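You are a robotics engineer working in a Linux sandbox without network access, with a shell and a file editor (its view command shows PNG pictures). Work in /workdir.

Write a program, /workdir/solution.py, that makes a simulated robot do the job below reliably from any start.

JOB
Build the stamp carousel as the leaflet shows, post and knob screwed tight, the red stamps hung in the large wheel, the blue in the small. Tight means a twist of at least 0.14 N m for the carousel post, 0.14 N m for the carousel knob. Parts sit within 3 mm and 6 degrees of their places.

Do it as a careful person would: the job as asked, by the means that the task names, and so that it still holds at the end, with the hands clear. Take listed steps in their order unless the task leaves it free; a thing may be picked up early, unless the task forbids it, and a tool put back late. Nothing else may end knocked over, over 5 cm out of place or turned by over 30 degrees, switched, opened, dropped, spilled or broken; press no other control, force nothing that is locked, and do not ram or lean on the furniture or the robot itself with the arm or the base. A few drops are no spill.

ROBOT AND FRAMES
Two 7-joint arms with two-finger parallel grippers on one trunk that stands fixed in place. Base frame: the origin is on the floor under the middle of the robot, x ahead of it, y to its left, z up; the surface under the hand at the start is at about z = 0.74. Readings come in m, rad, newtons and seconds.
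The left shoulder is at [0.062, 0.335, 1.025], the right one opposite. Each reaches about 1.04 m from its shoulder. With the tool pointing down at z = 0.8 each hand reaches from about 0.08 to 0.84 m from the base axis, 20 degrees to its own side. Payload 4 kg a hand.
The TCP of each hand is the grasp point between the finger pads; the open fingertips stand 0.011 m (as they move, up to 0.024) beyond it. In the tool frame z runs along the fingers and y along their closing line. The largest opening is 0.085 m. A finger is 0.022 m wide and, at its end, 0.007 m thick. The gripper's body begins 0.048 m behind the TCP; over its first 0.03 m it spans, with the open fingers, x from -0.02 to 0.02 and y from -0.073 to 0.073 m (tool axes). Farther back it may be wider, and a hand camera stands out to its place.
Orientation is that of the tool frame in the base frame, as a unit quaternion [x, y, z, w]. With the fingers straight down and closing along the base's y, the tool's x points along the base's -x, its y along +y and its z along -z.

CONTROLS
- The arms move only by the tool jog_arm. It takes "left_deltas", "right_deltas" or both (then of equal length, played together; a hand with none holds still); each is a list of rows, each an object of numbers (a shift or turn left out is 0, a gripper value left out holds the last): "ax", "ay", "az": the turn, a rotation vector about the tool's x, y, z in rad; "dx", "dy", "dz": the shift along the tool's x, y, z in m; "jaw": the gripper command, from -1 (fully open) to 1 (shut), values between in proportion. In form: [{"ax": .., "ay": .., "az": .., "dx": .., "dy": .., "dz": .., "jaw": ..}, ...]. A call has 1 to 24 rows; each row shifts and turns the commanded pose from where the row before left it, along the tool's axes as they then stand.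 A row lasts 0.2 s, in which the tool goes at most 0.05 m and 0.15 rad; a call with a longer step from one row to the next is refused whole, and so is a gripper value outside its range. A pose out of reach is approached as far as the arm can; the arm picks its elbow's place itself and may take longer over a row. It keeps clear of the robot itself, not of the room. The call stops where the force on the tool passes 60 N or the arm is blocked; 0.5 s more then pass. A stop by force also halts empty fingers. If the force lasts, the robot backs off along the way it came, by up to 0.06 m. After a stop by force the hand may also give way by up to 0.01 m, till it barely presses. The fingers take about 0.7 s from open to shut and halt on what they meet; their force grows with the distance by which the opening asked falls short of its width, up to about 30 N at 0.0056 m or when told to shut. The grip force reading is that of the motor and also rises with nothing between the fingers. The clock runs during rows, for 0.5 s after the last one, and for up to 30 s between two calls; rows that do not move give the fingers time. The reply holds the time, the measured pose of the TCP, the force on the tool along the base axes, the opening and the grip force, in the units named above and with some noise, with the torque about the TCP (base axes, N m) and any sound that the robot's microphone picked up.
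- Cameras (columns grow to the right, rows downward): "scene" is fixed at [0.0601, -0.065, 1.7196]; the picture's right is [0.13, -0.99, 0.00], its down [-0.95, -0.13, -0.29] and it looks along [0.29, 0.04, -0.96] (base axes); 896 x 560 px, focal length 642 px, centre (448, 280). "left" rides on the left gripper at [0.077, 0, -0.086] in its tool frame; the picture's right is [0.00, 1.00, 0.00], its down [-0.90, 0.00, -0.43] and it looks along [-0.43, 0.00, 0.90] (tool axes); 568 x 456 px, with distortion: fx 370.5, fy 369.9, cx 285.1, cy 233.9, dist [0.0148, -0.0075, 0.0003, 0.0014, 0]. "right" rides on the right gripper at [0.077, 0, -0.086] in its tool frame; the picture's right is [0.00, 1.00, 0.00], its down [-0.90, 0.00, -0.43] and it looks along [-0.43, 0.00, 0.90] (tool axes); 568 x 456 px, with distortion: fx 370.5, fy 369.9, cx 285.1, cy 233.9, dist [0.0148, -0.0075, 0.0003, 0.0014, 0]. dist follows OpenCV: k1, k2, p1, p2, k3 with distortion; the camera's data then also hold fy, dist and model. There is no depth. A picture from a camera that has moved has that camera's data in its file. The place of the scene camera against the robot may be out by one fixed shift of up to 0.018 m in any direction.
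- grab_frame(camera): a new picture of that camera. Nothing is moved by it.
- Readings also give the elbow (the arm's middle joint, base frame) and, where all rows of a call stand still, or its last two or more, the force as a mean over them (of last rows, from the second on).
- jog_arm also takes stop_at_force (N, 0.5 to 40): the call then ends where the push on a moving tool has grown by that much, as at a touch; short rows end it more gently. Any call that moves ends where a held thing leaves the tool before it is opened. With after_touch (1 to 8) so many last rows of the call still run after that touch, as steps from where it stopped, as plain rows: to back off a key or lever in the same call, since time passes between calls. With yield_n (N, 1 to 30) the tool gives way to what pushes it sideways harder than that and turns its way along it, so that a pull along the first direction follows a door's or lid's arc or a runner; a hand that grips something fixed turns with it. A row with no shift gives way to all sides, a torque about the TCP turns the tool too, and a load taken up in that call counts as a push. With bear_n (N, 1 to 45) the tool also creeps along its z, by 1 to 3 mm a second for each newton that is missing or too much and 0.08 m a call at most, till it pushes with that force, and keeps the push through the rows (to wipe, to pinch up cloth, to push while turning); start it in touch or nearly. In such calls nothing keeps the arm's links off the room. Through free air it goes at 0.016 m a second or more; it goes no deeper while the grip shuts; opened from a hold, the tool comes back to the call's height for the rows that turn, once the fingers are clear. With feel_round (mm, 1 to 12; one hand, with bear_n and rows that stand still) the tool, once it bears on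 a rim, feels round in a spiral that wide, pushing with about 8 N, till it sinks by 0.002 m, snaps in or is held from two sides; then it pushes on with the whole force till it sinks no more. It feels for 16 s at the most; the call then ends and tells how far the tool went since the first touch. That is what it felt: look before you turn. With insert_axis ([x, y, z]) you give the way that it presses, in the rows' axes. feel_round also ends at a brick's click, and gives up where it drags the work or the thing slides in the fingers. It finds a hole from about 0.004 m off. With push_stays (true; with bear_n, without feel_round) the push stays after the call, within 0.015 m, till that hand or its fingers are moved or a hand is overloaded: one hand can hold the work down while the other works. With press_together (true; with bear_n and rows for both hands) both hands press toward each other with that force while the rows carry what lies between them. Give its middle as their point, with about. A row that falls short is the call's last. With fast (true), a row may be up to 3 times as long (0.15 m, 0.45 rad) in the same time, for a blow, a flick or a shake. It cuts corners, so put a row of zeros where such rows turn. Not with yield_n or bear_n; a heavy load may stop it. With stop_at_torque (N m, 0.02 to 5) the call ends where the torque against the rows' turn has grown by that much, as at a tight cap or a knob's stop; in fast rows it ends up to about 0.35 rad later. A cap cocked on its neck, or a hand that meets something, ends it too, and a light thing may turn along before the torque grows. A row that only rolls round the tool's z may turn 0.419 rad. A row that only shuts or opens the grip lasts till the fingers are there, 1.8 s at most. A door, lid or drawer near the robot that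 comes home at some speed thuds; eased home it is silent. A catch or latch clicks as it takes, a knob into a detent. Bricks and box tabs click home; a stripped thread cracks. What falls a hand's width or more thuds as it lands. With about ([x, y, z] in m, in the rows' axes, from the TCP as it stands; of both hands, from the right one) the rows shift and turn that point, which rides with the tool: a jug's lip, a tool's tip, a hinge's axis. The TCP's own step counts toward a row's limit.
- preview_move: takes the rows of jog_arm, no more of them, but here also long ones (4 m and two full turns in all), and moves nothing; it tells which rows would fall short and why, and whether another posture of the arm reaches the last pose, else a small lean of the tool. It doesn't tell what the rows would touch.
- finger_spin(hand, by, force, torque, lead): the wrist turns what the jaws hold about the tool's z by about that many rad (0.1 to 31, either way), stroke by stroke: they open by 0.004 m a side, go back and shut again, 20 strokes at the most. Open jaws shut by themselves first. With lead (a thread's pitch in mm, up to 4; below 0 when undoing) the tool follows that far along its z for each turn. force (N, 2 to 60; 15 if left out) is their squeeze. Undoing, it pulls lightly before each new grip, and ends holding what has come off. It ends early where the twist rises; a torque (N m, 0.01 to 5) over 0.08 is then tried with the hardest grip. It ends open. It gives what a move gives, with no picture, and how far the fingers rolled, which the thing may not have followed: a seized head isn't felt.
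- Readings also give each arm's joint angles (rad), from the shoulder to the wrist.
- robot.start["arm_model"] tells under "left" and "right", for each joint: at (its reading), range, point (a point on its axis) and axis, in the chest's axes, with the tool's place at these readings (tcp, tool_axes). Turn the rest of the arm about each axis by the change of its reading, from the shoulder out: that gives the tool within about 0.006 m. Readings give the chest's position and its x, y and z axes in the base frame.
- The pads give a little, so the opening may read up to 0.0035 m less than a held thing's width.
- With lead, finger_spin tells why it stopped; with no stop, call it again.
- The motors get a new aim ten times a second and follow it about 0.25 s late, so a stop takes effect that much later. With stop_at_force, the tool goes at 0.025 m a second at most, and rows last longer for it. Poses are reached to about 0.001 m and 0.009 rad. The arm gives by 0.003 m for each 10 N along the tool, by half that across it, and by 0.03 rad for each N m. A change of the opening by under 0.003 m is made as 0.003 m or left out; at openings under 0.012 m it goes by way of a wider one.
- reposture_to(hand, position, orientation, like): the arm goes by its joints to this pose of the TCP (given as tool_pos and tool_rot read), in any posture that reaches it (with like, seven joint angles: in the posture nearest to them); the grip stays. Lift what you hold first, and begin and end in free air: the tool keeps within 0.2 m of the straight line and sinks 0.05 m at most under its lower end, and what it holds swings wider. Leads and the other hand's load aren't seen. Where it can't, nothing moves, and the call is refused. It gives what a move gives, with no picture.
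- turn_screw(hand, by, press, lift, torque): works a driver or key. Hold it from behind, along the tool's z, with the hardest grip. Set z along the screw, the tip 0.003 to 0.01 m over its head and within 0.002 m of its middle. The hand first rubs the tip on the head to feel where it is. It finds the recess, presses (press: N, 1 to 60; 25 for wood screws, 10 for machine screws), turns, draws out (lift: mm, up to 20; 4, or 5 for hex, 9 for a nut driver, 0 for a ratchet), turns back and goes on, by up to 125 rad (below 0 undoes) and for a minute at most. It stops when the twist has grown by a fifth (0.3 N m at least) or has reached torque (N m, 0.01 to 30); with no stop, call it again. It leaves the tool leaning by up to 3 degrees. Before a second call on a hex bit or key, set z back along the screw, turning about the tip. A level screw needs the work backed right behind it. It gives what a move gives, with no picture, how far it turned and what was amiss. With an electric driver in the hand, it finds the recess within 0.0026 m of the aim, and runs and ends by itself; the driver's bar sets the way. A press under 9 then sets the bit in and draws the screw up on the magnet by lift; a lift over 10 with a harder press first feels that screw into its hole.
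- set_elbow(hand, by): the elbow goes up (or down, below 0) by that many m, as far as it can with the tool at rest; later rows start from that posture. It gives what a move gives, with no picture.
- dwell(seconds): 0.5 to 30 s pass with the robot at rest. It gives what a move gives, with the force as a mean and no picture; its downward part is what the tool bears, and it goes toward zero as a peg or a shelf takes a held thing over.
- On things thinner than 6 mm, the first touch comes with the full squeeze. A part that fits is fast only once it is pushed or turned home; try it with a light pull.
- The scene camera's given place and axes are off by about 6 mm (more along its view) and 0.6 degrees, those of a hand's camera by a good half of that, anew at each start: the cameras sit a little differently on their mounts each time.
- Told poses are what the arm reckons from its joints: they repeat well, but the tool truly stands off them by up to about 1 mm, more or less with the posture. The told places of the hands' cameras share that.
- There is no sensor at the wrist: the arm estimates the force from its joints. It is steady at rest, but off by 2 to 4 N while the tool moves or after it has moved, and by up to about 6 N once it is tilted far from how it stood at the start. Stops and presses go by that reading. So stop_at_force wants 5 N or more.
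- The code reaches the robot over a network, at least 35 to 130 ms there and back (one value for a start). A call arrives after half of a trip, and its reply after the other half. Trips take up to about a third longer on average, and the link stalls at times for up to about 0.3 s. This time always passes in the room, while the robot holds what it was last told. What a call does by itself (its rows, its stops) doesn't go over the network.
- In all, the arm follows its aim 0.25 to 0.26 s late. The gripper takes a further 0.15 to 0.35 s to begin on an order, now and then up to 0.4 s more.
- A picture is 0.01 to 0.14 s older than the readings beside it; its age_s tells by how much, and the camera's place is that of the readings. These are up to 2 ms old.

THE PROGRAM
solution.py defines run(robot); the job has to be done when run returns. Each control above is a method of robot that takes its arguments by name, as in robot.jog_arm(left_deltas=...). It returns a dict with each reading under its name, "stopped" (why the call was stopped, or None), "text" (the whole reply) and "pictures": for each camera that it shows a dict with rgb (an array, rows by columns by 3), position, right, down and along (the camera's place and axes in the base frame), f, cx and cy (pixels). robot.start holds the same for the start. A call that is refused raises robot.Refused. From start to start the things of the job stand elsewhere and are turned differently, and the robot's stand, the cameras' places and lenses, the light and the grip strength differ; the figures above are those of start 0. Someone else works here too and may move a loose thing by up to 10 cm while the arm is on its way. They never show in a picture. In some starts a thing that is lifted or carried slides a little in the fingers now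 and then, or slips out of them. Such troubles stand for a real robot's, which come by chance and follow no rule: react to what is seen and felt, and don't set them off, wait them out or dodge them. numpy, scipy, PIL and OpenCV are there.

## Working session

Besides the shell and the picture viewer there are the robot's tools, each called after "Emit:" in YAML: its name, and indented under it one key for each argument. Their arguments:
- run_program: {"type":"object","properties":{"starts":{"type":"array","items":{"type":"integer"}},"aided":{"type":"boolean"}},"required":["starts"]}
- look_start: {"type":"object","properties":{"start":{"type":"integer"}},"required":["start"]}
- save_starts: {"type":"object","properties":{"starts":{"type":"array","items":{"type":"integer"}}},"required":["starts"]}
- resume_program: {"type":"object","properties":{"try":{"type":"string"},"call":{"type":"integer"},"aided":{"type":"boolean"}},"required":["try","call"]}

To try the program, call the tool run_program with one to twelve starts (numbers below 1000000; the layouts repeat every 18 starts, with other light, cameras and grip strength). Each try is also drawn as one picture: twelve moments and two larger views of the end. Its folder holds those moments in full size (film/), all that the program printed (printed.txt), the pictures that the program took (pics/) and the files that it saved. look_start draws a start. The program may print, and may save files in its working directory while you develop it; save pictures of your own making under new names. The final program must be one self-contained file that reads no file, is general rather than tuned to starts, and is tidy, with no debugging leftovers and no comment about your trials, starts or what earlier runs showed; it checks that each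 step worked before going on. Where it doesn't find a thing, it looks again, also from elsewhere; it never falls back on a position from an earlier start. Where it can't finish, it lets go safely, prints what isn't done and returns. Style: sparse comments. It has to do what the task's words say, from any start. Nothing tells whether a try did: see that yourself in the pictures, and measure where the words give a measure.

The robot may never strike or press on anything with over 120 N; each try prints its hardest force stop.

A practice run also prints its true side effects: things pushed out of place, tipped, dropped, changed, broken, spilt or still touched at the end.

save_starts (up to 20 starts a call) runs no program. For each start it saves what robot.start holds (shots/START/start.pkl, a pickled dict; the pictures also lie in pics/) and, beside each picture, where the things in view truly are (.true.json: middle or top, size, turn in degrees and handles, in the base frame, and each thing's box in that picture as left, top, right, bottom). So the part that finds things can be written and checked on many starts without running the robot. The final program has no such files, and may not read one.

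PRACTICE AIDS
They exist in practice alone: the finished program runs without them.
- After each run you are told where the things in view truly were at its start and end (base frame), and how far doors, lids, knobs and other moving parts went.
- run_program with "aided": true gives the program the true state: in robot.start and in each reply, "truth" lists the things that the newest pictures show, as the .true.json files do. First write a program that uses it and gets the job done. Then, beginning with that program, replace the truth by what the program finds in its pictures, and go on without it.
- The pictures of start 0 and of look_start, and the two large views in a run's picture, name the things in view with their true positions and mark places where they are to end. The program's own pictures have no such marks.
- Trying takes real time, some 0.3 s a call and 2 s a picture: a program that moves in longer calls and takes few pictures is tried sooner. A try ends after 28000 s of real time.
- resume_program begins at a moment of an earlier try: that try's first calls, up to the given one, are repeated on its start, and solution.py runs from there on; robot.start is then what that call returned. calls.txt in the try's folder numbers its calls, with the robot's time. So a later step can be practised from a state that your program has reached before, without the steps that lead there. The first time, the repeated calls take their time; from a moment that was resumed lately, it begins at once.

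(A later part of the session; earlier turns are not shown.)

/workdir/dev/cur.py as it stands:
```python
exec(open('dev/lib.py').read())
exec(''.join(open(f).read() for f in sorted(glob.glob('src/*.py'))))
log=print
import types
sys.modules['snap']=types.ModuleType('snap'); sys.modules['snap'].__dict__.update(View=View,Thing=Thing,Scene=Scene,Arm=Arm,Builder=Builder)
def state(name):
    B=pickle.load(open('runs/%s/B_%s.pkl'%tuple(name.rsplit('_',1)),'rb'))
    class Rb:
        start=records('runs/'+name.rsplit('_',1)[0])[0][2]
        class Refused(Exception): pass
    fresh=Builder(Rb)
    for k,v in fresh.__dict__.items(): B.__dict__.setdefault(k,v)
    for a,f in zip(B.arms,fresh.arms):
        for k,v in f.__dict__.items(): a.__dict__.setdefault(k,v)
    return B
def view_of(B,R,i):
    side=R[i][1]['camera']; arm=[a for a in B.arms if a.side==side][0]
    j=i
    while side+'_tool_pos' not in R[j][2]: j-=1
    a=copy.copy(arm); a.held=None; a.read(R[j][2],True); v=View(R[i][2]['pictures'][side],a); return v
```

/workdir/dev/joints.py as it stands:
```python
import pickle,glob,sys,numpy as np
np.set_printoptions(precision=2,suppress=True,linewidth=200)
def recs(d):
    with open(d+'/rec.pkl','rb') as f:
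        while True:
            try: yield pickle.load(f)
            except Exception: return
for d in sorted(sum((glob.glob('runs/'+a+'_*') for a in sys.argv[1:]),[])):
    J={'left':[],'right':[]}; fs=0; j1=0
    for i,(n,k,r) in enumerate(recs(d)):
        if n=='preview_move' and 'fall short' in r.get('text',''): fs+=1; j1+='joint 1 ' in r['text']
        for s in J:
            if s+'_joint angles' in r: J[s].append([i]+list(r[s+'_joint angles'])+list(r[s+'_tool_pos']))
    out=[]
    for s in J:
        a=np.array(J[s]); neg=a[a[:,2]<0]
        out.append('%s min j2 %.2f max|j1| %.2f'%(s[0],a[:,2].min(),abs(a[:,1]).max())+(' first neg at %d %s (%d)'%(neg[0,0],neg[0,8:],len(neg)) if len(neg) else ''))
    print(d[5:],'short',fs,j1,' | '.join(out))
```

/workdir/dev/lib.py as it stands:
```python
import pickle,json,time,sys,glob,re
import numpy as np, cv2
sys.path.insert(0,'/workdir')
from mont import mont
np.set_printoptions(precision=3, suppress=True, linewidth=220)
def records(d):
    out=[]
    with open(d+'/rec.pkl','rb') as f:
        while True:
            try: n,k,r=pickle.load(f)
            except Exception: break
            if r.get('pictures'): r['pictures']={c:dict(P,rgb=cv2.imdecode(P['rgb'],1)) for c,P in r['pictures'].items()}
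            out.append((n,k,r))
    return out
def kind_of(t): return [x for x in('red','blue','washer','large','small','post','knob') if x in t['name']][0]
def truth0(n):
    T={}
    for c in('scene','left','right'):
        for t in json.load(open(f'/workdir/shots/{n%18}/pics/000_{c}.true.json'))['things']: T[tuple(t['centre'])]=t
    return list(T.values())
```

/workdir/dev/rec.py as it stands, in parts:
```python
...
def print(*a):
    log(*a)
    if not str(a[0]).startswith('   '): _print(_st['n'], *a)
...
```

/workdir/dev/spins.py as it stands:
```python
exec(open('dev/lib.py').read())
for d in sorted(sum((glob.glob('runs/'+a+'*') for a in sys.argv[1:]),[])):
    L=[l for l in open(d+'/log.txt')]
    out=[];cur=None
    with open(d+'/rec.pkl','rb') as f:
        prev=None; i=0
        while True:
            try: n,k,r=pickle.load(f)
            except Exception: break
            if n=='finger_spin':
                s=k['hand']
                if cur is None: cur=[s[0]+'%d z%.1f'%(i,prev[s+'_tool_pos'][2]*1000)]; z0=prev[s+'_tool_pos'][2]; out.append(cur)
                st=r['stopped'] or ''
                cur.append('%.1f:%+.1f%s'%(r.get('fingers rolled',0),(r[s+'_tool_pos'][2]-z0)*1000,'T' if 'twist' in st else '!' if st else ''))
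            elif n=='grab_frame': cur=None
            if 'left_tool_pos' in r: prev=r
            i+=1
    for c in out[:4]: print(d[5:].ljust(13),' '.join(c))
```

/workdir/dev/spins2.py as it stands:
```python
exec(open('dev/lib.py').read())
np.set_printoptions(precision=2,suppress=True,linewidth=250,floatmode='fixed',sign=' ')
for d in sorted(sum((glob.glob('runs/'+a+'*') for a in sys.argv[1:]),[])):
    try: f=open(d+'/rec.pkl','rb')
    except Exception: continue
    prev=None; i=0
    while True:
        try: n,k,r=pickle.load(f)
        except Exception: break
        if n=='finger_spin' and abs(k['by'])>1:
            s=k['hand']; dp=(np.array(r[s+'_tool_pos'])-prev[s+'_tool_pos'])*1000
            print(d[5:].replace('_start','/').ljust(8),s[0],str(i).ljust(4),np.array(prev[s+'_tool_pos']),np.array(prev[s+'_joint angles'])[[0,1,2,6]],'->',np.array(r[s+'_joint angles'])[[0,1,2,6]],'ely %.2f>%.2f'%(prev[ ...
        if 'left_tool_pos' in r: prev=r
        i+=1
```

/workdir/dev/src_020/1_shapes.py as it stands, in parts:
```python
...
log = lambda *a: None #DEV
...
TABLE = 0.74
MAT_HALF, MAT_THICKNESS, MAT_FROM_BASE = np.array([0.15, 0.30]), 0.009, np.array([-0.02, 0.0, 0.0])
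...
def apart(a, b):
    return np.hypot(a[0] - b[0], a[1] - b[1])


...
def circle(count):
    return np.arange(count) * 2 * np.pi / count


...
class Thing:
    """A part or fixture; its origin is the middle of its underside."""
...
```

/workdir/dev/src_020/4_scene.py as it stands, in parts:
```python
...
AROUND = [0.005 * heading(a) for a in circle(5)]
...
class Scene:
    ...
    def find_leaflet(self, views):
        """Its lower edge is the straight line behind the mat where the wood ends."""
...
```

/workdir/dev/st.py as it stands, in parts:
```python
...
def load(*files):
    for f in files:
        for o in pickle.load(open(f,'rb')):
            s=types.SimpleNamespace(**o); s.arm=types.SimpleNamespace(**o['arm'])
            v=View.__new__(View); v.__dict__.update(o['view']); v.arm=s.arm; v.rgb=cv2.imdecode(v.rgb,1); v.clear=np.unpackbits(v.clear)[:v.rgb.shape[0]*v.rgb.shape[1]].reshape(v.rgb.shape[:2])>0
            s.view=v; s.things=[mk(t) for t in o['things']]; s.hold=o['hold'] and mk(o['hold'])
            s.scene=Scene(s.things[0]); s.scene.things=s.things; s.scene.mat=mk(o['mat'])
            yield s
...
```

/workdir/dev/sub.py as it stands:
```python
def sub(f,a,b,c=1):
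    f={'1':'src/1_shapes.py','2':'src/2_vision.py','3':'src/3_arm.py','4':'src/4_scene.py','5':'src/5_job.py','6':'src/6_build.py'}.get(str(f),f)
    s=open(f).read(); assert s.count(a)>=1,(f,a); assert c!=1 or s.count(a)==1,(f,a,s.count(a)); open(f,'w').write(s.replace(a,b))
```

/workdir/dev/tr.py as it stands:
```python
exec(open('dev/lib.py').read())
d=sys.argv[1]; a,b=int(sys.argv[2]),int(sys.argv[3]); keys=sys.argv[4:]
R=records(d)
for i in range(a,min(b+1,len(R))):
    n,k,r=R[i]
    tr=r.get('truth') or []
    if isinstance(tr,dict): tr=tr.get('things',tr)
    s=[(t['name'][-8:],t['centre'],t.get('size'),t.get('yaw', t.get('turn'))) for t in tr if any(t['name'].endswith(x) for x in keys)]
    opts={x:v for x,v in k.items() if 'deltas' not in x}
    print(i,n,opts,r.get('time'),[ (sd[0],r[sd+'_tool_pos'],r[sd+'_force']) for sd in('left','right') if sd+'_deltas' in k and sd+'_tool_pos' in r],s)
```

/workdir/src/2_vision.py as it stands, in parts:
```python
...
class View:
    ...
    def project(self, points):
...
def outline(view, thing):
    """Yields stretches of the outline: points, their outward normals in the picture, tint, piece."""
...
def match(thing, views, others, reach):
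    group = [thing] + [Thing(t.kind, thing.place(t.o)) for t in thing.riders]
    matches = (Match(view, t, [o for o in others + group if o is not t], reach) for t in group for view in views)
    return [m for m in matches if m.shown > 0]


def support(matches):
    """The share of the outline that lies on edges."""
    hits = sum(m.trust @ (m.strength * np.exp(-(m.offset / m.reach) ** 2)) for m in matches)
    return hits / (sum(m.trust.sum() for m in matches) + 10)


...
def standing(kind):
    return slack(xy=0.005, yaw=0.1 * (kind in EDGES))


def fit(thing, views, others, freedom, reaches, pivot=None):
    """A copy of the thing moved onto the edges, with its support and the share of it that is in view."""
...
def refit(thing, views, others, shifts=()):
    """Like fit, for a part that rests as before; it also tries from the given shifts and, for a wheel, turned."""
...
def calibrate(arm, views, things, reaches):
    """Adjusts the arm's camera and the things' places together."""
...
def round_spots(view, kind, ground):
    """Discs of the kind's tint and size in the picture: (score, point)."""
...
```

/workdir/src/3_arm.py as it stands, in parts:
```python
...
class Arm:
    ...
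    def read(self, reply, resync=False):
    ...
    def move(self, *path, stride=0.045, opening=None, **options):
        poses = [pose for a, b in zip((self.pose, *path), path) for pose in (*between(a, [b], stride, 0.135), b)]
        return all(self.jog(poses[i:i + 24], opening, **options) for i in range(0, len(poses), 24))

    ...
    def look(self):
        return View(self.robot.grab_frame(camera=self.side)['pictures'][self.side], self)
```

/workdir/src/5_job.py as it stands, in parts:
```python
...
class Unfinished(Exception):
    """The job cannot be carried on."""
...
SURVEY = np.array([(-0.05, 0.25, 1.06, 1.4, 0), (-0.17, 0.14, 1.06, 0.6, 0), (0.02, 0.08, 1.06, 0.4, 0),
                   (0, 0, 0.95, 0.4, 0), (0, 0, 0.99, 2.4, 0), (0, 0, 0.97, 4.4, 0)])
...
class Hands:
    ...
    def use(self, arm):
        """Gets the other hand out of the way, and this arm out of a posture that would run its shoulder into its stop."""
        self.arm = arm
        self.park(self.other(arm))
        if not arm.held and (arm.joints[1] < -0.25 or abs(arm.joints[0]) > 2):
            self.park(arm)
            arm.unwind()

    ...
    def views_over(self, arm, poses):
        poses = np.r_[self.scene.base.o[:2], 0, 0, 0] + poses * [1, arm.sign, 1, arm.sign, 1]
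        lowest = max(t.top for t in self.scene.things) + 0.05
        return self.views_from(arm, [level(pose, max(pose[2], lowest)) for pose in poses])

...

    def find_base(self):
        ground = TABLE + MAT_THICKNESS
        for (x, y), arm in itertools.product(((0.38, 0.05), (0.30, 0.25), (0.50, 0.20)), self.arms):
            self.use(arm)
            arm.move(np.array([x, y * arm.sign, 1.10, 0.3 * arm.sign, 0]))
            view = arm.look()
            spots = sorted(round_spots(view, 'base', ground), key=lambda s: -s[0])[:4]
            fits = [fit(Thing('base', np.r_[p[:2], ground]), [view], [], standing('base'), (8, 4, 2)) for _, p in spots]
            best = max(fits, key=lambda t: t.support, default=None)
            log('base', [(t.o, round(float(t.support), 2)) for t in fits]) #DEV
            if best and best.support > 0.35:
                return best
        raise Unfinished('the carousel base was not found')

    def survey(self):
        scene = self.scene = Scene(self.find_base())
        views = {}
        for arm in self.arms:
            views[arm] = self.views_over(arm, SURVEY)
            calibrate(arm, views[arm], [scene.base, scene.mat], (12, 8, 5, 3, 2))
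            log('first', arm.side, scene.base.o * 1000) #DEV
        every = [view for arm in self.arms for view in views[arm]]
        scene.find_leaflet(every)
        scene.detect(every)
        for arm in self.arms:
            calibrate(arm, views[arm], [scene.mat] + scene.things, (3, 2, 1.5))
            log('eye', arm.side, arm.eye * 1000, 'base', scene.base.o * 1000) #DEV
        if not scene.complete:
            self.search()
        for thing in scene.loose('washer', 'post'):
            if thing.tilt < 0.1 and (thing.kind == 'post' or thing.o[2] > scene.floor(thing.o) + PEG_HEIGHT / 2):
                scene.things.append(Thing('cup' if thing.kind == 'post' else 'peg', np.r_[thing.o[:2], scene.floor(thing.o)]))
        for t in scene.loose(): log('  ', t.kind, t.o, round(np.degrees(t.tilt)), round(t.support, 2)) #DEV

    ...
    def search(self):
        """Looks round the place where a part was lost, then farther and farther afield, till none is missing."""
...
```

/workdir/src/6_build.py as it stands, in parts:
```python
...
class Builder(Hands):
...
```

View /workdir/view/base.png

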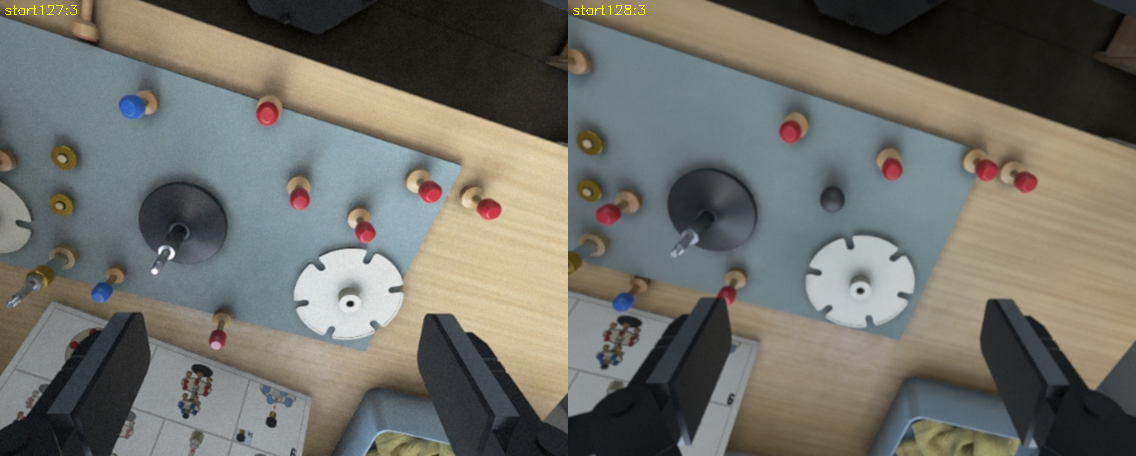

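```bash
cd /workdir && cat > dev/t_base.py <<'E'
exec(open('dev/cur.py').read())
import itertools
BASE={0:(.423,-.04),1:(.523,-.04),2:(.523,-.09),3:(.523,.06),4:(.423,.06),5:(.473,.11),6:(.473,.11),7:(.473,.11),8:(.473,-.09),9:(.473,.01),11:(.473,.01),10:(.473,.06),12:(.473,-.04),13:(.523,.06),14:(.523,.06),16:(.523,.06),15:(.423,-.04),17:(.573,.01)}
def first(d,n=8):
    R=[]
    with open(d+'/rec.pkl','rb') as f:
        for _ in range(n):
            nm,k,r=pickle.load(f)
            if r.get('pictures'): r['pictures']={c:dict(P,rgb=cv2.imdecode(P['rgb'],1)) for c,P in r['pictures'].items()}
            R.append((nm,k,r))
    return R
seen=set(); V=[]
for d in sorted(glob.glob('runs/01[2-9]_*')+glob.glob('runs/02[08]_*'))[::-1]:
    s=int(d.split('start')[1])
    if s in seen: continue
    try: R=first(d)
    except Exception as e: continue
    if 'left' not in R[0][2].get('pictures',{}): continue
    seen.add(s)
    class Rb: start=R[0][2]
    B=Builder(Rb); i=next(i for i,x in enumerate(R) if x[0]=='grab_frame')
    V.append((s,view_of(B,R,i)))
if __name__=='__main__':
  for s,view in sorted(V,key=lambda v:v[0]):
    g=0.749; out=[]
    for sc,p in sorted(round_spots(view,'base',g),key=lambda s:-s[0])[:4]:
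        t=fit(Thing('base',np.r_[p[:2],g]),[view],[],standing('base'),(8,4,2))
        out.append('%s%.2f/%.2f'%('*' if apart(t.o,BASE[s%18])<0.02 else ' ',sc,t.support))
    print(s,*out)
E
python dev/t_base.py
```

```text
1 *0.88/0.83  0.36/0.16  0.34/0.13  0.32/0.09
2 *0.78/0.82  0.36/0.16  0.30/0.31
3 *0.76/0.40  0.38/0.13  0.36/0.13  0.33/0.08
4 *0.72/0.41  0.47/0.20  0.46/0.30  0.36/0.13
5 *0.78/0.85  0.33/0.05  0.32/0.10  0.32/0.17
6 *0.76/0.82  0.37/0.13  0.33/0.10  0.31/0.25
7 *0.87/0.85  0.44/0.13  0.43/0.16  0.43/0.08
8 *0.80/0.83  0.46/0.18  0.38/0.08
9 *0.80/0.78  0.47/0.21  0.37/0.19  0.35/0.22
10 *0.79/0.74  0.41/0.31  0.32/0.08  0.32/0.12
11 *0.79/0.78  0.42/0.16  0.39/0.12  0.34/0.16
12 *0.89/0.79  0.40/0.31  0.34/0.16  0.33/0.00
13 *0.85/0.63  0.39/0.21  0.37/0.14  0.36/0.11
14 *0.75/0.45  0.40/0.16  0.34/0.12  0.31/0.17
15 *0.83/0.78  0.46/0.31  0.42/0.19  0.37/0.20
16 *0.77/0.39  0.39/0.13  0.38/0.13  0.37/0.16
17 *0.74/0.75  0.39/0.17  0.34/0.14  0.32/0.17
18 *0.76/0.82  0.46/0.19  0.45/0.22  0.40/0.18
25 *0.78/0.78  0.39/0.19  0.37/0.13  0.34/0.16
43 *0.87/0.81  0.39/0.16  0.39/0.10  0.32/0.09
100 *0.73/0.77  0.37/0.13  0.35/0.12  0.31/0.16
101 *0.81/0.80  0.46/0.15  0.42/0.12  0.41/0.06
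102 *0.77/0.80  0.39/0.00  0.38/0.28  0.33/0.12
103 *0.81/0.45  0.41/0.22  0.40/0.12  0.36/0.13
104 *0.80/0.72  0.42/0.14  0.37/0.11  0.31/0.30
105 *0.80/0.86  0.39/0.41  0.34/0.18  0.33/0.11
106 *0.76/0.39  0.39/0.12  0.38/0.18  0.36/0.16
107 *0.82/0.85  0.40/0.19  0.33/0.14  0.31/0.10
108 *0.71/0.78  0.43/0.12  0.41/0.26  0.38/0.10
109 *0.79/0.87  0.37/0.12  0.33/0.09  0.31/0.13
110 *0.71/0.78  0.31/0.10  0.30/0.37  0.30/0.16
111 *0.74/0.40  0.37/0.16  0.35/0.17  0.33/0.11
112 *0.85/0.90  0.47/0.20  0.40/0.13  0.32/0.17
113 *0.73/0.76  0.32/0.10  0.32/0.05  0.30/0.14
114 *0.76/0.74  0.40/0.21  0.37/0.11  0.36/0.13
115 *0.83/0.87  0.42/0.14  0.39/0.21  0.38/0.16
116 *0.88/0.83  0.47/0.20  0.41/0.02  0.40/0.17
117 *0.79/0.81  0.41/0.18  0.37/0.15  0.33/0.18
118 *0.72/0.40  0.44/0.10  0.35/0.13  0.32/0.11
119 *0.79/0.78  0.40/0.22  0.37/0.13  0.36/0.17
120 *0.91/0.75  0.39/0.34  0.32/0.00  0.30/0.36
121 *0.74/0.37  0.40/0.13  0.40/0.17  0.38/0.11
122 *0.75/0.51  0.39/0.11  0.34/0.13  0.32/0.04
123 *0.75/0.69  0.45/0.21  0.40/0.25  0.39/0.24
124 *0.77/0.26  0.42/0.14  0.37/0.10  0.37/0.19
125 *0.82/0.75  0.31/0.13  0.31/0.10
126 *0.62/0.65  0.46/0.19  0.46/0.23  0.36/0.00
127 *0.77/0.36  0.31/0.15  0.30/0.19  0.30/0.37
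128 *0.79/0.80  0.32/0.14  0.31/0.26
129 *0.79/0.44  0.39/0.11  0.38/0.13  0.36/0.18
130 *0.85/0.89  0.48/0.15  0.45/0.14  0.42/0.18
213 *0.89/0.89  0.53/0.23  0.41/0.24  0.37/0.21
```

```bash
cd /workdir && cat > /tmp/tb2.py <<'E'
__name__='x'
exec(open('dev/t_base.py').read())
ims=[]
for s,view in sorted(V,key=lambda v:v[0]):
    g=0.749
    sc,p=max(round_spots(view,'base',g),key=lambda s:s[0])
    t=fit(Thing('base',np.r_[p[:2],g]),[view],[],standing('base'),(8,4,2))
    t2=fit(Thing('base',np.r_[p[:2],g]),[view],[],standing('base'),(4,2))
    if t.support<0.66: print(s,'%.2f'%sc,((p[:2]-BASE[s%18])*1000).round(1),((t.o[:2]-BASE[s%18])*1000).round(1),'%.2f'%t.support,((t2.o[:2]-BASE[s%18])*1000).round(1),'%.2f'%t2.support)
    if s in (124,126,127,121):
        im=view.rgb.copy(); im=cv2.resize(im,None,fx=3,fy=3,interpolation=cv2.INTER_CUBIC)
        for pts,_,_,_ in outline(view,t):
            for u in view.project(pts): cv2.circle(im,tuple(((u+0.5)*3).astype(int)),1,(255,255,0),-1)
        c=(view.project(t.o[None])[0]*3).astype(int); ims.append(im[max(c[1]-200,0):,max(c[0]-200,0):][:400,:400])
cv2.imwrite('view/b2.png',np.hstack(ims)[...,::-1])
E
python /tmp/tb2.py
```

```text
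3 0.76 [-12.9  -5.3] [-8.  -2.3] 0.40 [-8.1 -2.4] 0.39
4 0.72 [-15.1  -0.2] [-10.3   0.1] 0.41 [-10.6  -0.1] 0.41
13 0.85 [-2.8  0.3] [0.9 0.9] 0.63 [0.6 1.4] 0.63
14 0.75 [-13.5  -7.4] [-7.5 -4.7] 0.45 [-8.2 -5.4] 0.42
16 0.77 [-17.9   2.6] [-7.9  5.5] 0.39 [-13.6   3.4] 0.26
103 0.81 [-10.1  -8.1] [-6.8 -5.3] 0.45 [-7.4 -6.4] 0.41
106 0.76 [-10.3   0.4] [-7.5  3.2] 0.39 [-7.8  2. ] 0.38
111 0.74 [-15.   -1.1] [-9.5  0.6] 0.40 [-10.7  -0.7] 0.39
118 0.72 [-10.5  -4. ] [-3.9 -1.3] 0.40 [-6.  -3.6] 0.35
121 0.74 [-9.4 -5.7] [-4.9 -2.5] 0.37 [-5.5 -3.8] 0.38
122 0.75 [-13.5  -2.8] [-3.4  2. ] 0.51 [-9.6 -0.2] 0.31
124 0.77 [-8.6 -2.6] [-3.  2.] 0.26 [-6.6 -0.2] 0.30
126 0.62 [5.7 0.3] [ 2.3 -2.7] 0.65 [ 2.3 -2.7] 0.65
127 0.77 [-7.4 -3.2] [-3.3 -1.3] 0.36 [-4.9 -2.9] 0.32
129 0.79 [-7.5 -5.1] [ 0.5 -1.9] 0.44 [-3.5 -2.8] 0.31
```

View /workdir/view/b2.png

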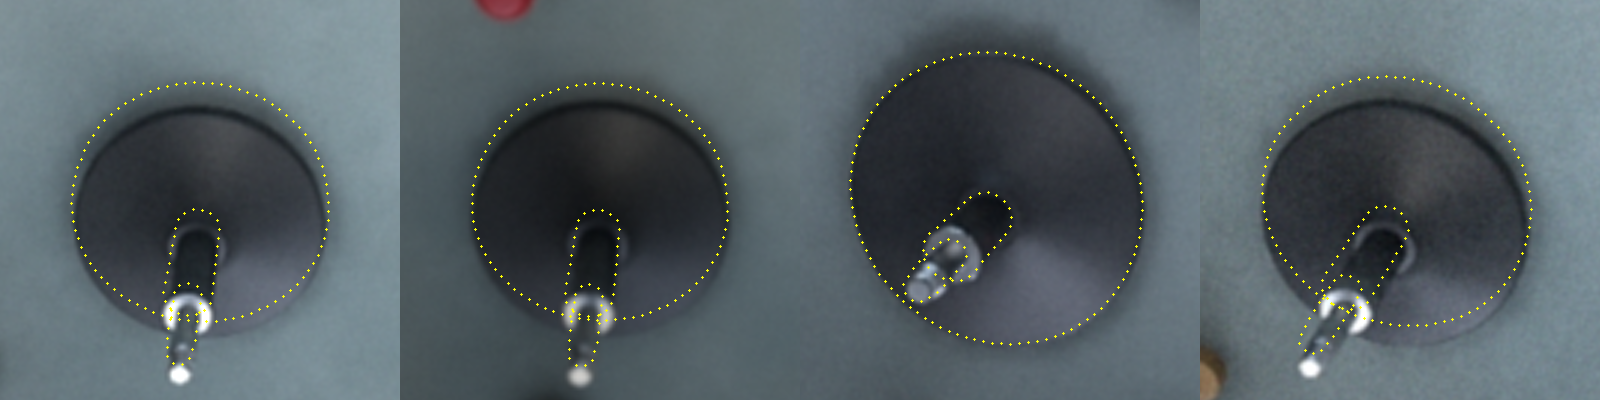

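```bash
cd /workdir && cat > /tmp/tb3.py <<'E'
__name__='x'
exec(open('dev/t_base.py').read())
T=[];F=[]
for s,view in sorted(V,key=lambda v:v[0]):
    g=0.749
    for sc,p in sorted(round_spots(view,'base',g),key=lambda s:-s[0])[:4]:
        t=refit(Thing('base',np.r_[p[:2],g]),[view],[],2*np.array(AROUND))
        (T if apart(t.o,BASE[s%18])<0.025 else F).append((s,sc,t.support,sc+t.support,*((t.o[:2]-BASE[s%18])*1000)))
T=np.array(T);F=np.array(F)
print(T[np.argsort(T[:,3])[:8]]); print(abs(T[:,4:]).max(0)); print(F[np.argsort(-F[:,3])[:5]])
E
python /tmp/tb3.py; python - <<'E'
import glob,re
BASE={0:(.423,-.04),1:(.523,-.04),2:(.523,-.09),3:(.523,.06),4:(.423,.06),5:(.473,.11),6:(.473,.11),7:(.473,.11),8:(.473,-.09),9:(.473,.01),11:(.473,.01),10:(.473,.06),12:(.473,-.04),13:(.523,.06),14:(.523,.06),16:(.523,.06),15:(.423,-.04),17:(.573,.01)}
o=[]
for d in sorted(glob.glob('/workdir/runs/019_*')+glob.glob('/workdir/runs/02[08]_*')):
    s=int(d.split('start')[1]); L=open(d+'/log.txt').read()
    m=re.findall(r'(?:first \w+|eye \w+ \[.*?\] base) \[ *([\d.-]+) +([\d.-]+)',L)
    o.append('%d:'%s+' '.join('%.1f'%((float(x)-1000*BASE[s%18][0])**2+(float(y)-1000*BASE[s%18][1])**2)**.5 for x,y in m))
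print(' | '.join(o))
E
```

```text
[[118.      0.717   0.357   1.074  -5.497  -2.328]
 [ 14.      0.754   0.424   1.179  -8.657  -5.523]
 [122.      0.754   0.465   1.219  -2.52    0.777]
 [126.      0.624   0.656   1.28    2.418  -2.675]
 [106.      0.759   0.644   1.403   3.982   6.269]
 [124.      0.766   0.643   1.409   3.644   3.184]
 [123.      0.748   0.675   1.423  -1.045  -0.658]
 [  4.      0.722   0.704   1.425  -2.136   0.249]]
[8.657 7.295]
[[ 213.       0.406    0.44     0.846  235.966 -193.196]
 [ 123.       0.396    0.429    0.825  232.35  -195.661]
 [ 105.       0.391    0.398    0.789  233.632 -199.938]
 [  15.       0.462    0.297    0.759  245.298 -157.183]
 [   4.       0.456    0.296    0.751  181.284  144.466]]
100:0.9 0.3 0.8 0.4 | 101:0.5 0.9 0.6 1.0 | 102:0.7 1.2 0.7 1.1 | 103:0.6 0.2 0.6 0.3 | 104:0.9 1.1 1.0 1.1 | 105:0.3 0.6 0.4 0.6 | 106:0.5 0.3 0.5 0.4 | 107:0.8 0.3 0.8 0.4 | 108:0.4 0.2 0.4 0.3 | 109:0.3 1.6 0.3 1.6 | 110:0.8 1.2 0.7 1.2 | 111:0.6 0.4 0.5 0.4 | 102:0.8 0.9 0.8 0.8 | 112:0.5 0.9 0.4 0.8 | 113:1.6 0.5 1.4 0.6 | 114:0.1 0.5 0.1 0.5 | 115:0.2 0.5 0.3 0.5 | 116:0.5 0.5 0.4 0.6 | 117:1.3 0.5 1.3 0.6 | 118:0.4 0.3 0.3 0.3 | 119:0.9 0.2 0.9 0.1 | 120:0.5 1.6 0.5 1.6 | 121:0.7 0.5 0.8 0.5 | 122:1.0 0.6 0.9 0.6 | 113:0.9 0.4 0.8 0.4 | 115:0.2 0.4 0.3 0.5 | 116:0.6 0.6 0.6 0.6 | 123:0.1 0.9 0.1 1.0 | 124:0.3 0.9 0.2 1.0 | 125:0.8 0.2 0.7 0.2 | 126:0.9 0.7 1.0 0.7 | 127:292.2 295.0 294.4 294.9 | 128:0.2 1.1 0.2 1.1 | 129:0.5 0.6 0.4 0.6 | 130:0.2 1.4 0.3 1.2 | 213:0.3 0.9 0.3 0.8
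```

```bash
cd /workdir && python - <<'E'
exec(open('dev/sub.py').read())
s=open('src/5_job.py').read()
a=s.index("    def find_base(self):"); b=s.index("        scene.find_leaflet(every)")
s=s[:a]+'''    def bases(self):
        """Yields the carousel's base as it is seen from one place after another."""
        ground = TABLE + MAT_THICKNESS
        for (x, y), arm in itertools.product(((0.38, 0.05), (0.30, 0.25), (0.50, 0.20)), self.arms):
            self.use(arm)
            arm.move(np.array([x, y * arm.sign, 1.10, 0.3 * arm.sign, 0]))
            view = arm.look()
            for score, spot in sorted(round_spots(view, 'base', ground), key=lambda s: -s[0])[:2]:
                base = refit(Thing('base', np.r_[spot[:2], ground]), [view], [], 2 * np.array(AROUND))
                log('base', base.o, score, base.support) #DEV
                if score + base.support > 0.95:
                    yield base

    def survey(self):
        for base in self.bases():
            scene, views = Scene(base), {}
            self.scene = scene
            for arm in self.arms:
                arm.eye = np.zeros(6)
                views[arm] = self.views_over(arm, SURVEY)
                calibrate(arm, views[arm], [base, scene.mat], (12, 8, 5, 3, 2))
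                log('first', arm.side, scene.base.o * 1000, support(match(scene.mat, views[arm], [base], 3))) #DEV
            every = [view for arm in self.arms for view in views[arm]]
            if support(match(scene.mat, every, [base], 3)) > 0.4:
                break
        else:
            raise Unfinished('the carousel base was not found')
'''+s[b:]
open('src/5_job.py','w').write(s)
E
grep -c unwound runs/028_*/log.txt | tr '\n' ' '; echo; python dev/joints.py 028 | cut -c1-170; python dev/spins.py 028 | sed 's/3\.0:[-+0-9.]* //g' | cut -c1-150; python dev/spins2.py 028 | python -c "
import sys,re
for l in sys.stdin:
    m=re.search(r' ([\d.-]+)/(\d+) xy ([\d.]+) z ([\d.-]+)',l); r,s,xy,z=map(float,m.groups())
    if xy>2.3 or s>3 or z<-4 or z>1.5: print(l[:170].rstrip())
"
```

```text
runs/028_start113/log.txt:1 runs/028_start115/log.txt:0 runs/028_start116/log.txt:1 runs/028_start123/log.txt:1 runs/028_start124/log.txt:0 runs/028_start125/log.txt:0 runs/028_start126/log.txt:1 runs/028_start127/log.txt:8 runs/028_start128/log.txt:0 runs/028_start129/log.txt:0 runs/028_start130/log.txt:0 runs/028_start213/log.txt:1 
028_start113 short 0 0 l min j2 -0.76 max|j1| 2.33 first neg at 0 [0.46 0.29 1.09] (4) | r min j2 0.12 max|j1| 1.03
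028_start115 short 0 0 l min j2 -0.14 max|j1| 1.06 first neg at 8 [0.3  0.25 1.06] (1) | r min j2 0.13 max|j1| 1.05
028_start116 short 0 0 l min j2 0.13 max|j1| 1.03 | r min j2 -0.62 max|j1| 2.12 first neg at 0 [ 0.43 -0.33  1.1 ] (11)
028_start123 short 0 0 l min j2 -0.01 max|j1| 1.30 first neg at 9 [0.25 0.1  1.06] (1) | r min j2 -0.67 max|j1| 2.75 first neg at 28 [ 0.25 -0.18  1.06] (12)
028_start124 short 0 0 l min j2 0.04 max|j1| 1.01 | r min j2 0.13 max|j1| 1.22
028_start125 short 0 0 l min j2 0.13 max|j1| 0.83 | r min j2 0.13 max|j1| 1.47
028_start126 short 0 0 l min j2 0.02 max|j1| 1.23 | r min j2 -0.34 max|j1| 1.54 first neg at 27 [ 0.25 -0.18  1.06] (1)
028_start127 short 0 0 l min j2 -0.59 max|j1| 1.56 first neg at 5 [0.2  0.29 1.06] (26) | r min j2 -0.72 max|j1| 1.57 first neg at 28 [ 0.19 -0.21  1.06] (14)
028_start128 short 0 0 l min j2 0.12 max|j1| 0.90 | r min j2 0.12 max|j1| 1.27
028_start129 short 0 0 l min j2 0.05 max|j1| 1.03 | r min j2 0.12 max|j1| 1.22
028_start130 short 0 0 l min j2 -0.17 max|j1| 1.35 first neg at 8 [0.25 0.2  1.06] (1) | r min j2 0.08 max|j1| 1.08
028_start213 short 0 0 l min j2 -0.01 max|j1| 1.29 first neg at 8 [0.25 0.1  1.06] (1) | r min j2 -0.61 max|j1| 2.10 first neg at 0 [ 0.43 -0.33  1.1 ] (11)
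028_start113  l348 z933.5 0.9:-4.2 0.3:-4.0T 0.5:-3.1 0.0:-3.0T
028_start113  l513 z1008.9 1.0:-2.1 0.6:-9.1T 0.0:-7.6T
028_start115  l252 z934.4 1.0:-5.2 0.3:-5.1T 0.5:-4.0 0.0:-3.9T
028_start115  l415 z1010.0 1.0:-2.1 0.6:-8.2T 0.0:-8.4T
028_start116  r274 z934.6 2.0:-4.3 2.0:-3.3T 0.2:-4.3T
028_start116  r433 z1009.2 2.0:-1.3 2.4:-8.0T 0.0:-7.9T
028_start123  r238 z934.4 2.0:-2.0 2.0:-2.5T 0.0:-3.3T
028_start123  r402 z1009.1 2.0:-3.0 2.4:-7.5T 0.0:-7.5T
028_start124  r230 z935.3 2.0:-0.6 1.6:-4.4T 0.3:-5.2T
028_start124  l407 z1009.9 1.0:-2.5 0.5:-9.7T 0.0:-8.4T
028_start125  r248 z932.5 2.0:-0.4 1.6:-4.3T 0.5:-2.4 0.3:-2.3T
028_start125  l413 z1009.1 1.0:-0.5 0.5:-8.3T 0.0:-7.8T
028_start126  r310 z935.0 2.0:-1.8 1.6:-5.2T 0.5:-4.9 0.0:-5.7T
028_start126  r472 z1009.4 2.0:-1.6 2.4:-7.9T 0.0:-7.8T
028_start128  r246 z935.8 2.0:-2.4 2.0:-5.4T 0.2:-4.9T
028_start128  r406 z1008.9 2.0:-2.3 2.4:-8.7T 0.0:-6.5T
028_start129  r248 z933.8 2.0:-0.6 1.6:-5.2T 0.0:-3.0T
028_start129  l444 z1012.5 1.0:-2.2 0.5:-11.0T 0.0:-10.7T
028_start130  r244 z934.1 2.0:+0.2 1.6:-4.3T 0.3:-4.2T
028_start130  r430 z1009.2 2.0:-2.1 2.4:-8.7T 0.0:-8.8T
028_start213  r231 z933.0 2.0:-1.0 1.6:-3.6T 0.3:-2.8T
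028_start213  r412 z1009.0 2.0:-2.5 2.4:-6.6T 0.0:-7.8T
028/113  l 352  [ 0.47  0.11  0.93] [ 0.55  0.47  0.10 -1.45] -> [ 0.11  0.56 -0.58  1.21] ely 0.23>0.31 3.0/2 xy 2.6 z -0.5 t9
028/115  l 254  [ 0.47  0.11  0.93] [ 0.76  0.49  0.41 -1.29] -> [ 0.20  0.52 -0.44  1.29] ely 0.20>0.29 3.0/2 xy 2.6 z -0.3 t9
028/115  l 256  [ 0.47  0.11  0.93] [ 0.68  0.48  0.28 -1.35] -> [ 0.16  0.54 -0.51  1.25] ely 0.21>0.30 3.0/2 xy 2.7 z -0.6 t9
028/115  l 258  [ 0.47  0.11  0.93] [ 0.64  0.48  0.23 -1.38] -> [ 0.16  0.54 -0.52  1.25] ely 0.22>0.30 3.0/2 xy 2.6 z -0.4 t9
028/115  l 423  [ 0.47  0.11  1.01] [ 0.58  0.41  0.14 -1.44] -> [ 0.15  0.46 -0.51  1.31] ely 0.24>0.31 3.0/2 xy 3.3 z -0.8 t9
028/116  r 274  [ 0.47 -0.09  0.93] [ 0.19  0.56 -0.53  0.27] -> [ 0.58  0.50  0.07 -1.46] ely -0.29>-0.22 2.0/2 xy 6.7 z -4.3 t7
028/116  r 276  [ 0.47 -0.09  0.93] [ 0.12  0.59 -0.65  1.18] -> [ 0.62  0.50  0.15 -1.43] ely -0.31>-0.22 3.0/2 xy 3.1 z -0.4 t9
028/116  r 280  [ 0.47 -0.09  0.93] [ 0.16  0.57 -0.58  1.21] -> [ 0.64  0.50  0.17 -1.42] ely -0.30>-0.21 3.0/2 xy 2.6 z -0.3 t9
028/116  r 284  [ 0.47 -0.09  0.93] [ 0.16  0.56 -0.56  1.22] -> [ 0.65  0.50  0.19 -1.41] ely -0.30>-0.21 3.0/2 xy 3.3 z -0.4 t9
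028/116  r 451  [ 0.47 -0.09  1.00] [ 0.20  0.49 -0.52  1.29] -> [ 0.62  0.43  0.15 -1.44] ely -0.30>-0.23 3.0/2 xy 3.2 z -0.5 t9
028/123  r 240  [ 0.42 -0.04  0.93] [ 0.25  0.57 -0.67  1.17] -> [ 0.73  0.47  0.09 -1.45] ely -0.28>-0.20 3.0/2 xy 2.5 z -0.6 t9
028/123  r 252  [ 0.42 -0.04  0.93] [ 0.28  0.56 -0.61  1.20] -> [ 0.77  0.48  0.14 -1.42] ely -0.28>-0.20 3.0/2 xy 2.9 z -0.4 t9
028/124  r 234  [ 0.52  0.06  0.93] [ 0.46  0.86 -0.56  1.27] -> [ 0.78  0.79  0.17 -1.42] ely -0.20>-0.12 3.0/2 xy 3.7 z -0.3 t9
028/124  r 240  [ 0.52  0.06  0.93] [ 0.49  0.84 -0.48  1.31] -> [ 0.78  0.79  0.19 -1.40] ely -0.19>-0.12 3.0/2 xy 2.4 z -0.4 t9
028/124  r 242  [ 0.52  0.06  0.93] [ 0.50  0.84 -0.47  1.31] -> [ 0.79  0.80  0.20 -1.41] ely -0.19>-0.12 3.0/2 xy 4.2 z -0.8 t9
028/125  r 250  [ 0.57  0.01  0.93] [ 0.31  0.92 -0.74  1.19] -> [ 0.63  0.82  0.09 -1.46] ely -0.24>-0.15 3.0/2 xy 2.5 z -0.3 t9
028/125  r 252  [ 0.57  0.01  0.93] [ 0.37  0.88 -0.54  1.28] -> [ 0.66  0.82  0.19 -1.42] ely -0.22>-0.14 3.0/2 xy 3.6 z -0.8 t9
028/125  r 254  [ 0.57  0.01  0.93] [ 0.40  0.87 -0.46  1.30] -> [ 0.67  0.83  0.20 -1.42] ely -0.21>-0.14 3.0/2 xy 2.5 z -0.6 t9
028/125  r 262  [ 0.57  0.01  0.93] [ 0.41  0.86 -0.43  1.32] -> [ 0.68  0.83  0.23 -1.41] ely -0.21>-0.14 3.0/2 xy 2.5 z -1.2 t9
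028/125  l 415  [ 0.57  0.01  1.01] [ 0.62  0.76  0.18 -1.42] -> [ 0.39  0.80 -0.43  1.37] ely 0.17>0.22 3.0/2 xy 2.8 z -0.5 t9
028/126  r 310  [ 0.42 -0.04  0.94] [ 0.43  0.51 -0.37  0.36] -> [ 0.77  0.48  0.13 -1.45] ely -0.25>-0.20 2.0/2 xy 3.7 z -1.8 t7
028/126  r 314  [ 0.42 -0.04  0.94] [ 0.28  0.55 -0.61  1.20] -> [ 0.77  0.47  0.13 -1.43] ely -0.28>-0.20 3.0/2 xy 2.7 z -0.7 t9
028/126  r 320  [ 0.42 -0.04  0.93] [ 0.28  0.55 -0.60  1.20] -> [ 0.77  0.47  0.14 -1.42] ely -0.28>-0.20 3.0/2 xy 2.6 z -0.5 t9
028/128  r 250  [ 0.52 -0.09  0.94] [ 0.14  0.67 -0.60  1.20] -> [ 0.59  0.60  0.20 -1.40] ely -0.30>-0.20 3.0/2 xy 2.7 z -0.4 t9
028/128  r 252  [ 0.52 -0.09  0.93] [ 0.17  0.66 -0.53  1.24] -> [ 0.61  0.60  0.22 -1.39] ely -0.29>-0.20 3.0/2 xy 2.4 z -0.1 t9
028/128  r 256  [ 0.52 -0.09  0.93] [ 0.18  0.66 -0.52  1.24] -> [ 0.61  0.60  0.23 -1.39] ely -0.29>-0.20 3.0/2 xy 2.6 z 0.0 t9
028/128  r 260  [ 0.52 -0.09  0.93] [ 0.17  0.66 -0.52  1.26] -> [ 0.62  0.60  0.24 -1.38] ely -0.29>-0.20 3.0/2 xy 3.5 z 0.0 t9
028/129  r 256  [ 0.52  0.06  0.93] [ 0.49  0.85 -0.48  1.30] -> [ 0.79  0.79  0.20 -1.41] ely -0.19>-0.12 3.0/2 xy 2.8 z -0.2 t9
028/129  l 448  [ 0.52  0.06  1.01] [ 0.63  0.58  0.19 -1.42] -> [ 0.27  0.62 -0.50  1.30] ely 0.20>0.27 3.0/2 xy 2.7 z -0.5 t9
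028/130  r 250  [ 0.42  0.06  0.93] [ 0.47  0.70 -0.64  1.20] -> [ 0.89  0.61  0.12 -1.43] ely -0.21>-0.14 3.0/2 xy 2.6 z -0.5 t9
028/130  r 256  [ 0.42  0.06  0.93] [ 0.48  0.70 -0.61  1.21] -> [ 0.90  0.62  0.14 -1.42] ely -0.21>-0.14 3.0/2 xy 2.8 z -0.5 t9
028/213  r 231  [ 0.42 -0.04  0.93] [ 0.29  0.53 -0.57  0.27] -> [ 0.69  0.46  0.03 -1.49] ely -0.28>-0.21 2.0/2 xy 3.5 z -1.0 t8
028/213  r 235  [ 0.42 -0.04  0.93] [ 0.27  0.55 -0.62  1.18] -> [ 0.76  0.47  0.12 -1.45] ely -0.28>-0.20 3.0/2 xy 2.9 z -0.2 t9
028/213  r 239  [ 0.42 -0.04  0.93] [ 0.27  0.55 -0.61  1.19] -> [ 0.76  0.47  0.13 -1.44] ely -0.28>-0.20 3.0/2 xy 2.5 z -0.6 t9
028/213  r 241  [ 0.42 -0.04  0.93] [ 0.28  0.55 -0.61  1.19] -> [ 0.77  0.47  0.14 -1.45] ely -0.28>-0.20 3.0/2 xy 2.9 z -0.7 t9
028/213  r 245  [ 0.42 -0.04  0.93] [ 0.28  0.55 -0.60  1.18] -> [ 0.77  0.48  0.15 -1.44] ely -0.28>-0.20 3.0/2 xy 2.5 z -0.6 t9
028/213  r 430  [ 0.42 -0.04  1.00] [ 0.29  0.47 -0.59  1.27] -> [ 0.72  0.40  0.07 -1.46] ely -0.28>-0.22 3.0/2 xy 2.4 z -0.3 t9
028/213  r 432  [ 0.42 -0.04  1.00] [ 0.30  0.47 -0.59  1.26] -> [ 0.73  0.41  0.08 -1.47] ely -0.28>-0.22 3.0/2 xy 2.9 z -0.7 t9
028/213  r 434  [ 0.42 -0.04  1.00] [ 0.30  0.47 -0.59  1.27] -> [ 0.72  0.41  0.08 -1.46] ely -0.28>-0.22 3.0/2 xy 2.5 z -0.9 t9
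```

```bash
cd /workdir && for x in "113 310 325" "124 275 296" "130 290 300"; do set -- $x; echo == $1; grep -v '   try' runs/028_start$1/log.txt | cut -c1-170 | grep -v -e '   slot' -e 'no way' -e '   track' -e 'spindle?' | awk -v a=$2 -v b=$3 '$1>=a && $1<=b' | head -14; done; python dev/tr.py runs/028_start124 276 284 'small wheel' | cut -c1-200;  python dev/tr.py runs/028_start130 292 297 'small wheel' | cut -c1-200
```

```text
== 113
 311  501 hang red 0 left [0.524 0.079 0.866 2.573 0.001] off [-0.111  0.773  1.005] [0.2, 0.0, 0.6]
 314  504    hung [0.624 0.515 0.   ] 0.77 0.58
 316  507 pick post left [ 0.564 -0.031  0.822  2.356  0.   ] room 0.03 22
 317  507    sight [-1.33   2.125  0.   ] 0.6 0.78
 317  507    refresh washer [ 0.488 -0.035  0.757] [-0.546  1.593  0.   ] 0.34 0.33 0.68
 317  507 Trouble: things have moved.
 318  510 search 0 ['washer'] [ 0.488 -0.035  0.759]
== 124
 275  538    mounted [-1.242  1.753  0.   ] 0.74 0.82
 280  544 pick small right [ 0.584 -0.175  0.78  -1.047  0.   ] room 0.03 22
 281  544    sight [-0.434 -0.143  0.   ] 0.85 0.9
 283  548    sight [-5.359 -0.027  0.   ] 0.16 0.42
 283  548 Trouble: the small wheel is not where it was.
 284  553 search 0 ['small'] [ 0.584 -0.175  0.752]
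== 130
 293  569       short right [ 0.441 -0.192  0.843 -0.785  0.   ] [ 1.858 -0.958  0.4  ] [-1.7, -0.1, 1.2] 
 293  569 pick small right [ 0.441 -0.192  0.78  -0.785  0.   ] room 0.0281 22
 294  569    sight [-0.034  0.589  0.   ] 0.84 0.94
 296  573    sight [ 0.615 -3.868  0.   ] 0.12 0.47
 296  573 Trouble: the small wheel is not where it was.
 297  578 search 0 ['small'] [ 0.441 -0.192  0.752]
276 preview_move {} None [] [('ll wheel', [0.583, -0.175, 0.76], [0.105, 0.105, 0.022], -90.0)]
277 jog_arm {} 539.8 [('r', [0.5244, 0.0594, 1.0307], [-0.8, -0.2, 1.9])] [('ll wheel', [0.583, -0.175, 0.76], [0.105, 0.105, 0.022], -90.0)]
278 grab_frame {'camera': 'right'} None [] [('ll wheel', [0.583, -0.175, 0.76], [0.105, 0.105, 0.022], -90.0)]
279 preview_move {} None [] [('ll wheel', [0.583, -0.175, 0.76], [0.105, 0.105, 0.022], -90.0)]
280 jog_arm {} 543.6 [('r', [0.5842, -0.1743, 0.8414], [-0.5, -0.8, 0.8])] [('ll wheel', [0.583, -0.175, 0.76], [0.105, 0.105, 0.022], -90.0)]
281 grab_frame {'camera': 'right'} None [] [('ll wheel', [0.583, -0.175, 0.76], [0.105, 0.105, 0.022], -90.0)]
282 jog_arm {'stop_at_force': 8} 547.8 [('r', [0.5836, -0.1744, 0.7793], [0.4, 0.3, 3.0])] [('ll wheel', [0.533, -0.154, 0.76], [0.105, 0.105, 0.022], -91.0)]
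283 grab_frame {'camera': 'right'} None [] [('ll wheel', [0.533, -0.154, 0.76], [0.105, 0.105, 0.022], -91.0)]
284 jog_arm {'stop_at_force': 8} 552.6 [('r', [0.5836, -0.1749, 0.8395], [-1.3, -0.1, -0.3])] [('ll wheel', [0.533, -0.154, 0.76], [0.105, 0.105, 0.022], -91.0)]
292 preview_move {} None [] [('ll wheel', [0.442, -0.191, 0.76], [0.105, 0.105, 0.022], 5.0)]
293 jog_arm {} 569.0 [('r', [0.4431, -0.1931, 0.8434], [-1.7, -0.1, 1.2])] [('ll wheel', [0.442, -0.191, 0.76], [0.105, 0.105, 0.022], 5.0)]
294 grab_frame {'camera': 'right'} None [] [('ll wheel', [0.442, -0.191, 0.76], [0.105, 0.105, 0.022], 5.0)]
295 jog_arm {'stop_at_force': 8} 573.3 [('r', [0.4414, -0.1911, 0.7795], [-1.3, 0.5, 1.1])] [('ll wheel', [0.395, -0.145, 0.76], [0.105, 0.105, 0.022], 3.0)]
296 grab_frame {'camera': 'right'} None [] [('ll wheel', [0.395, -0.145, 0.76], [0.105, 0.105, 0.022], 3.0)]
297 jog_arm {'stop_at_force': 8} 578.3 [('r', [0.4414, -0.1915, 0.8397], [-2.0, 0.6, 0.1])] [('ll wheel', [0.395, -0.145, 0.76], [0.105, 0.105, 0.022], 3.0)]
```

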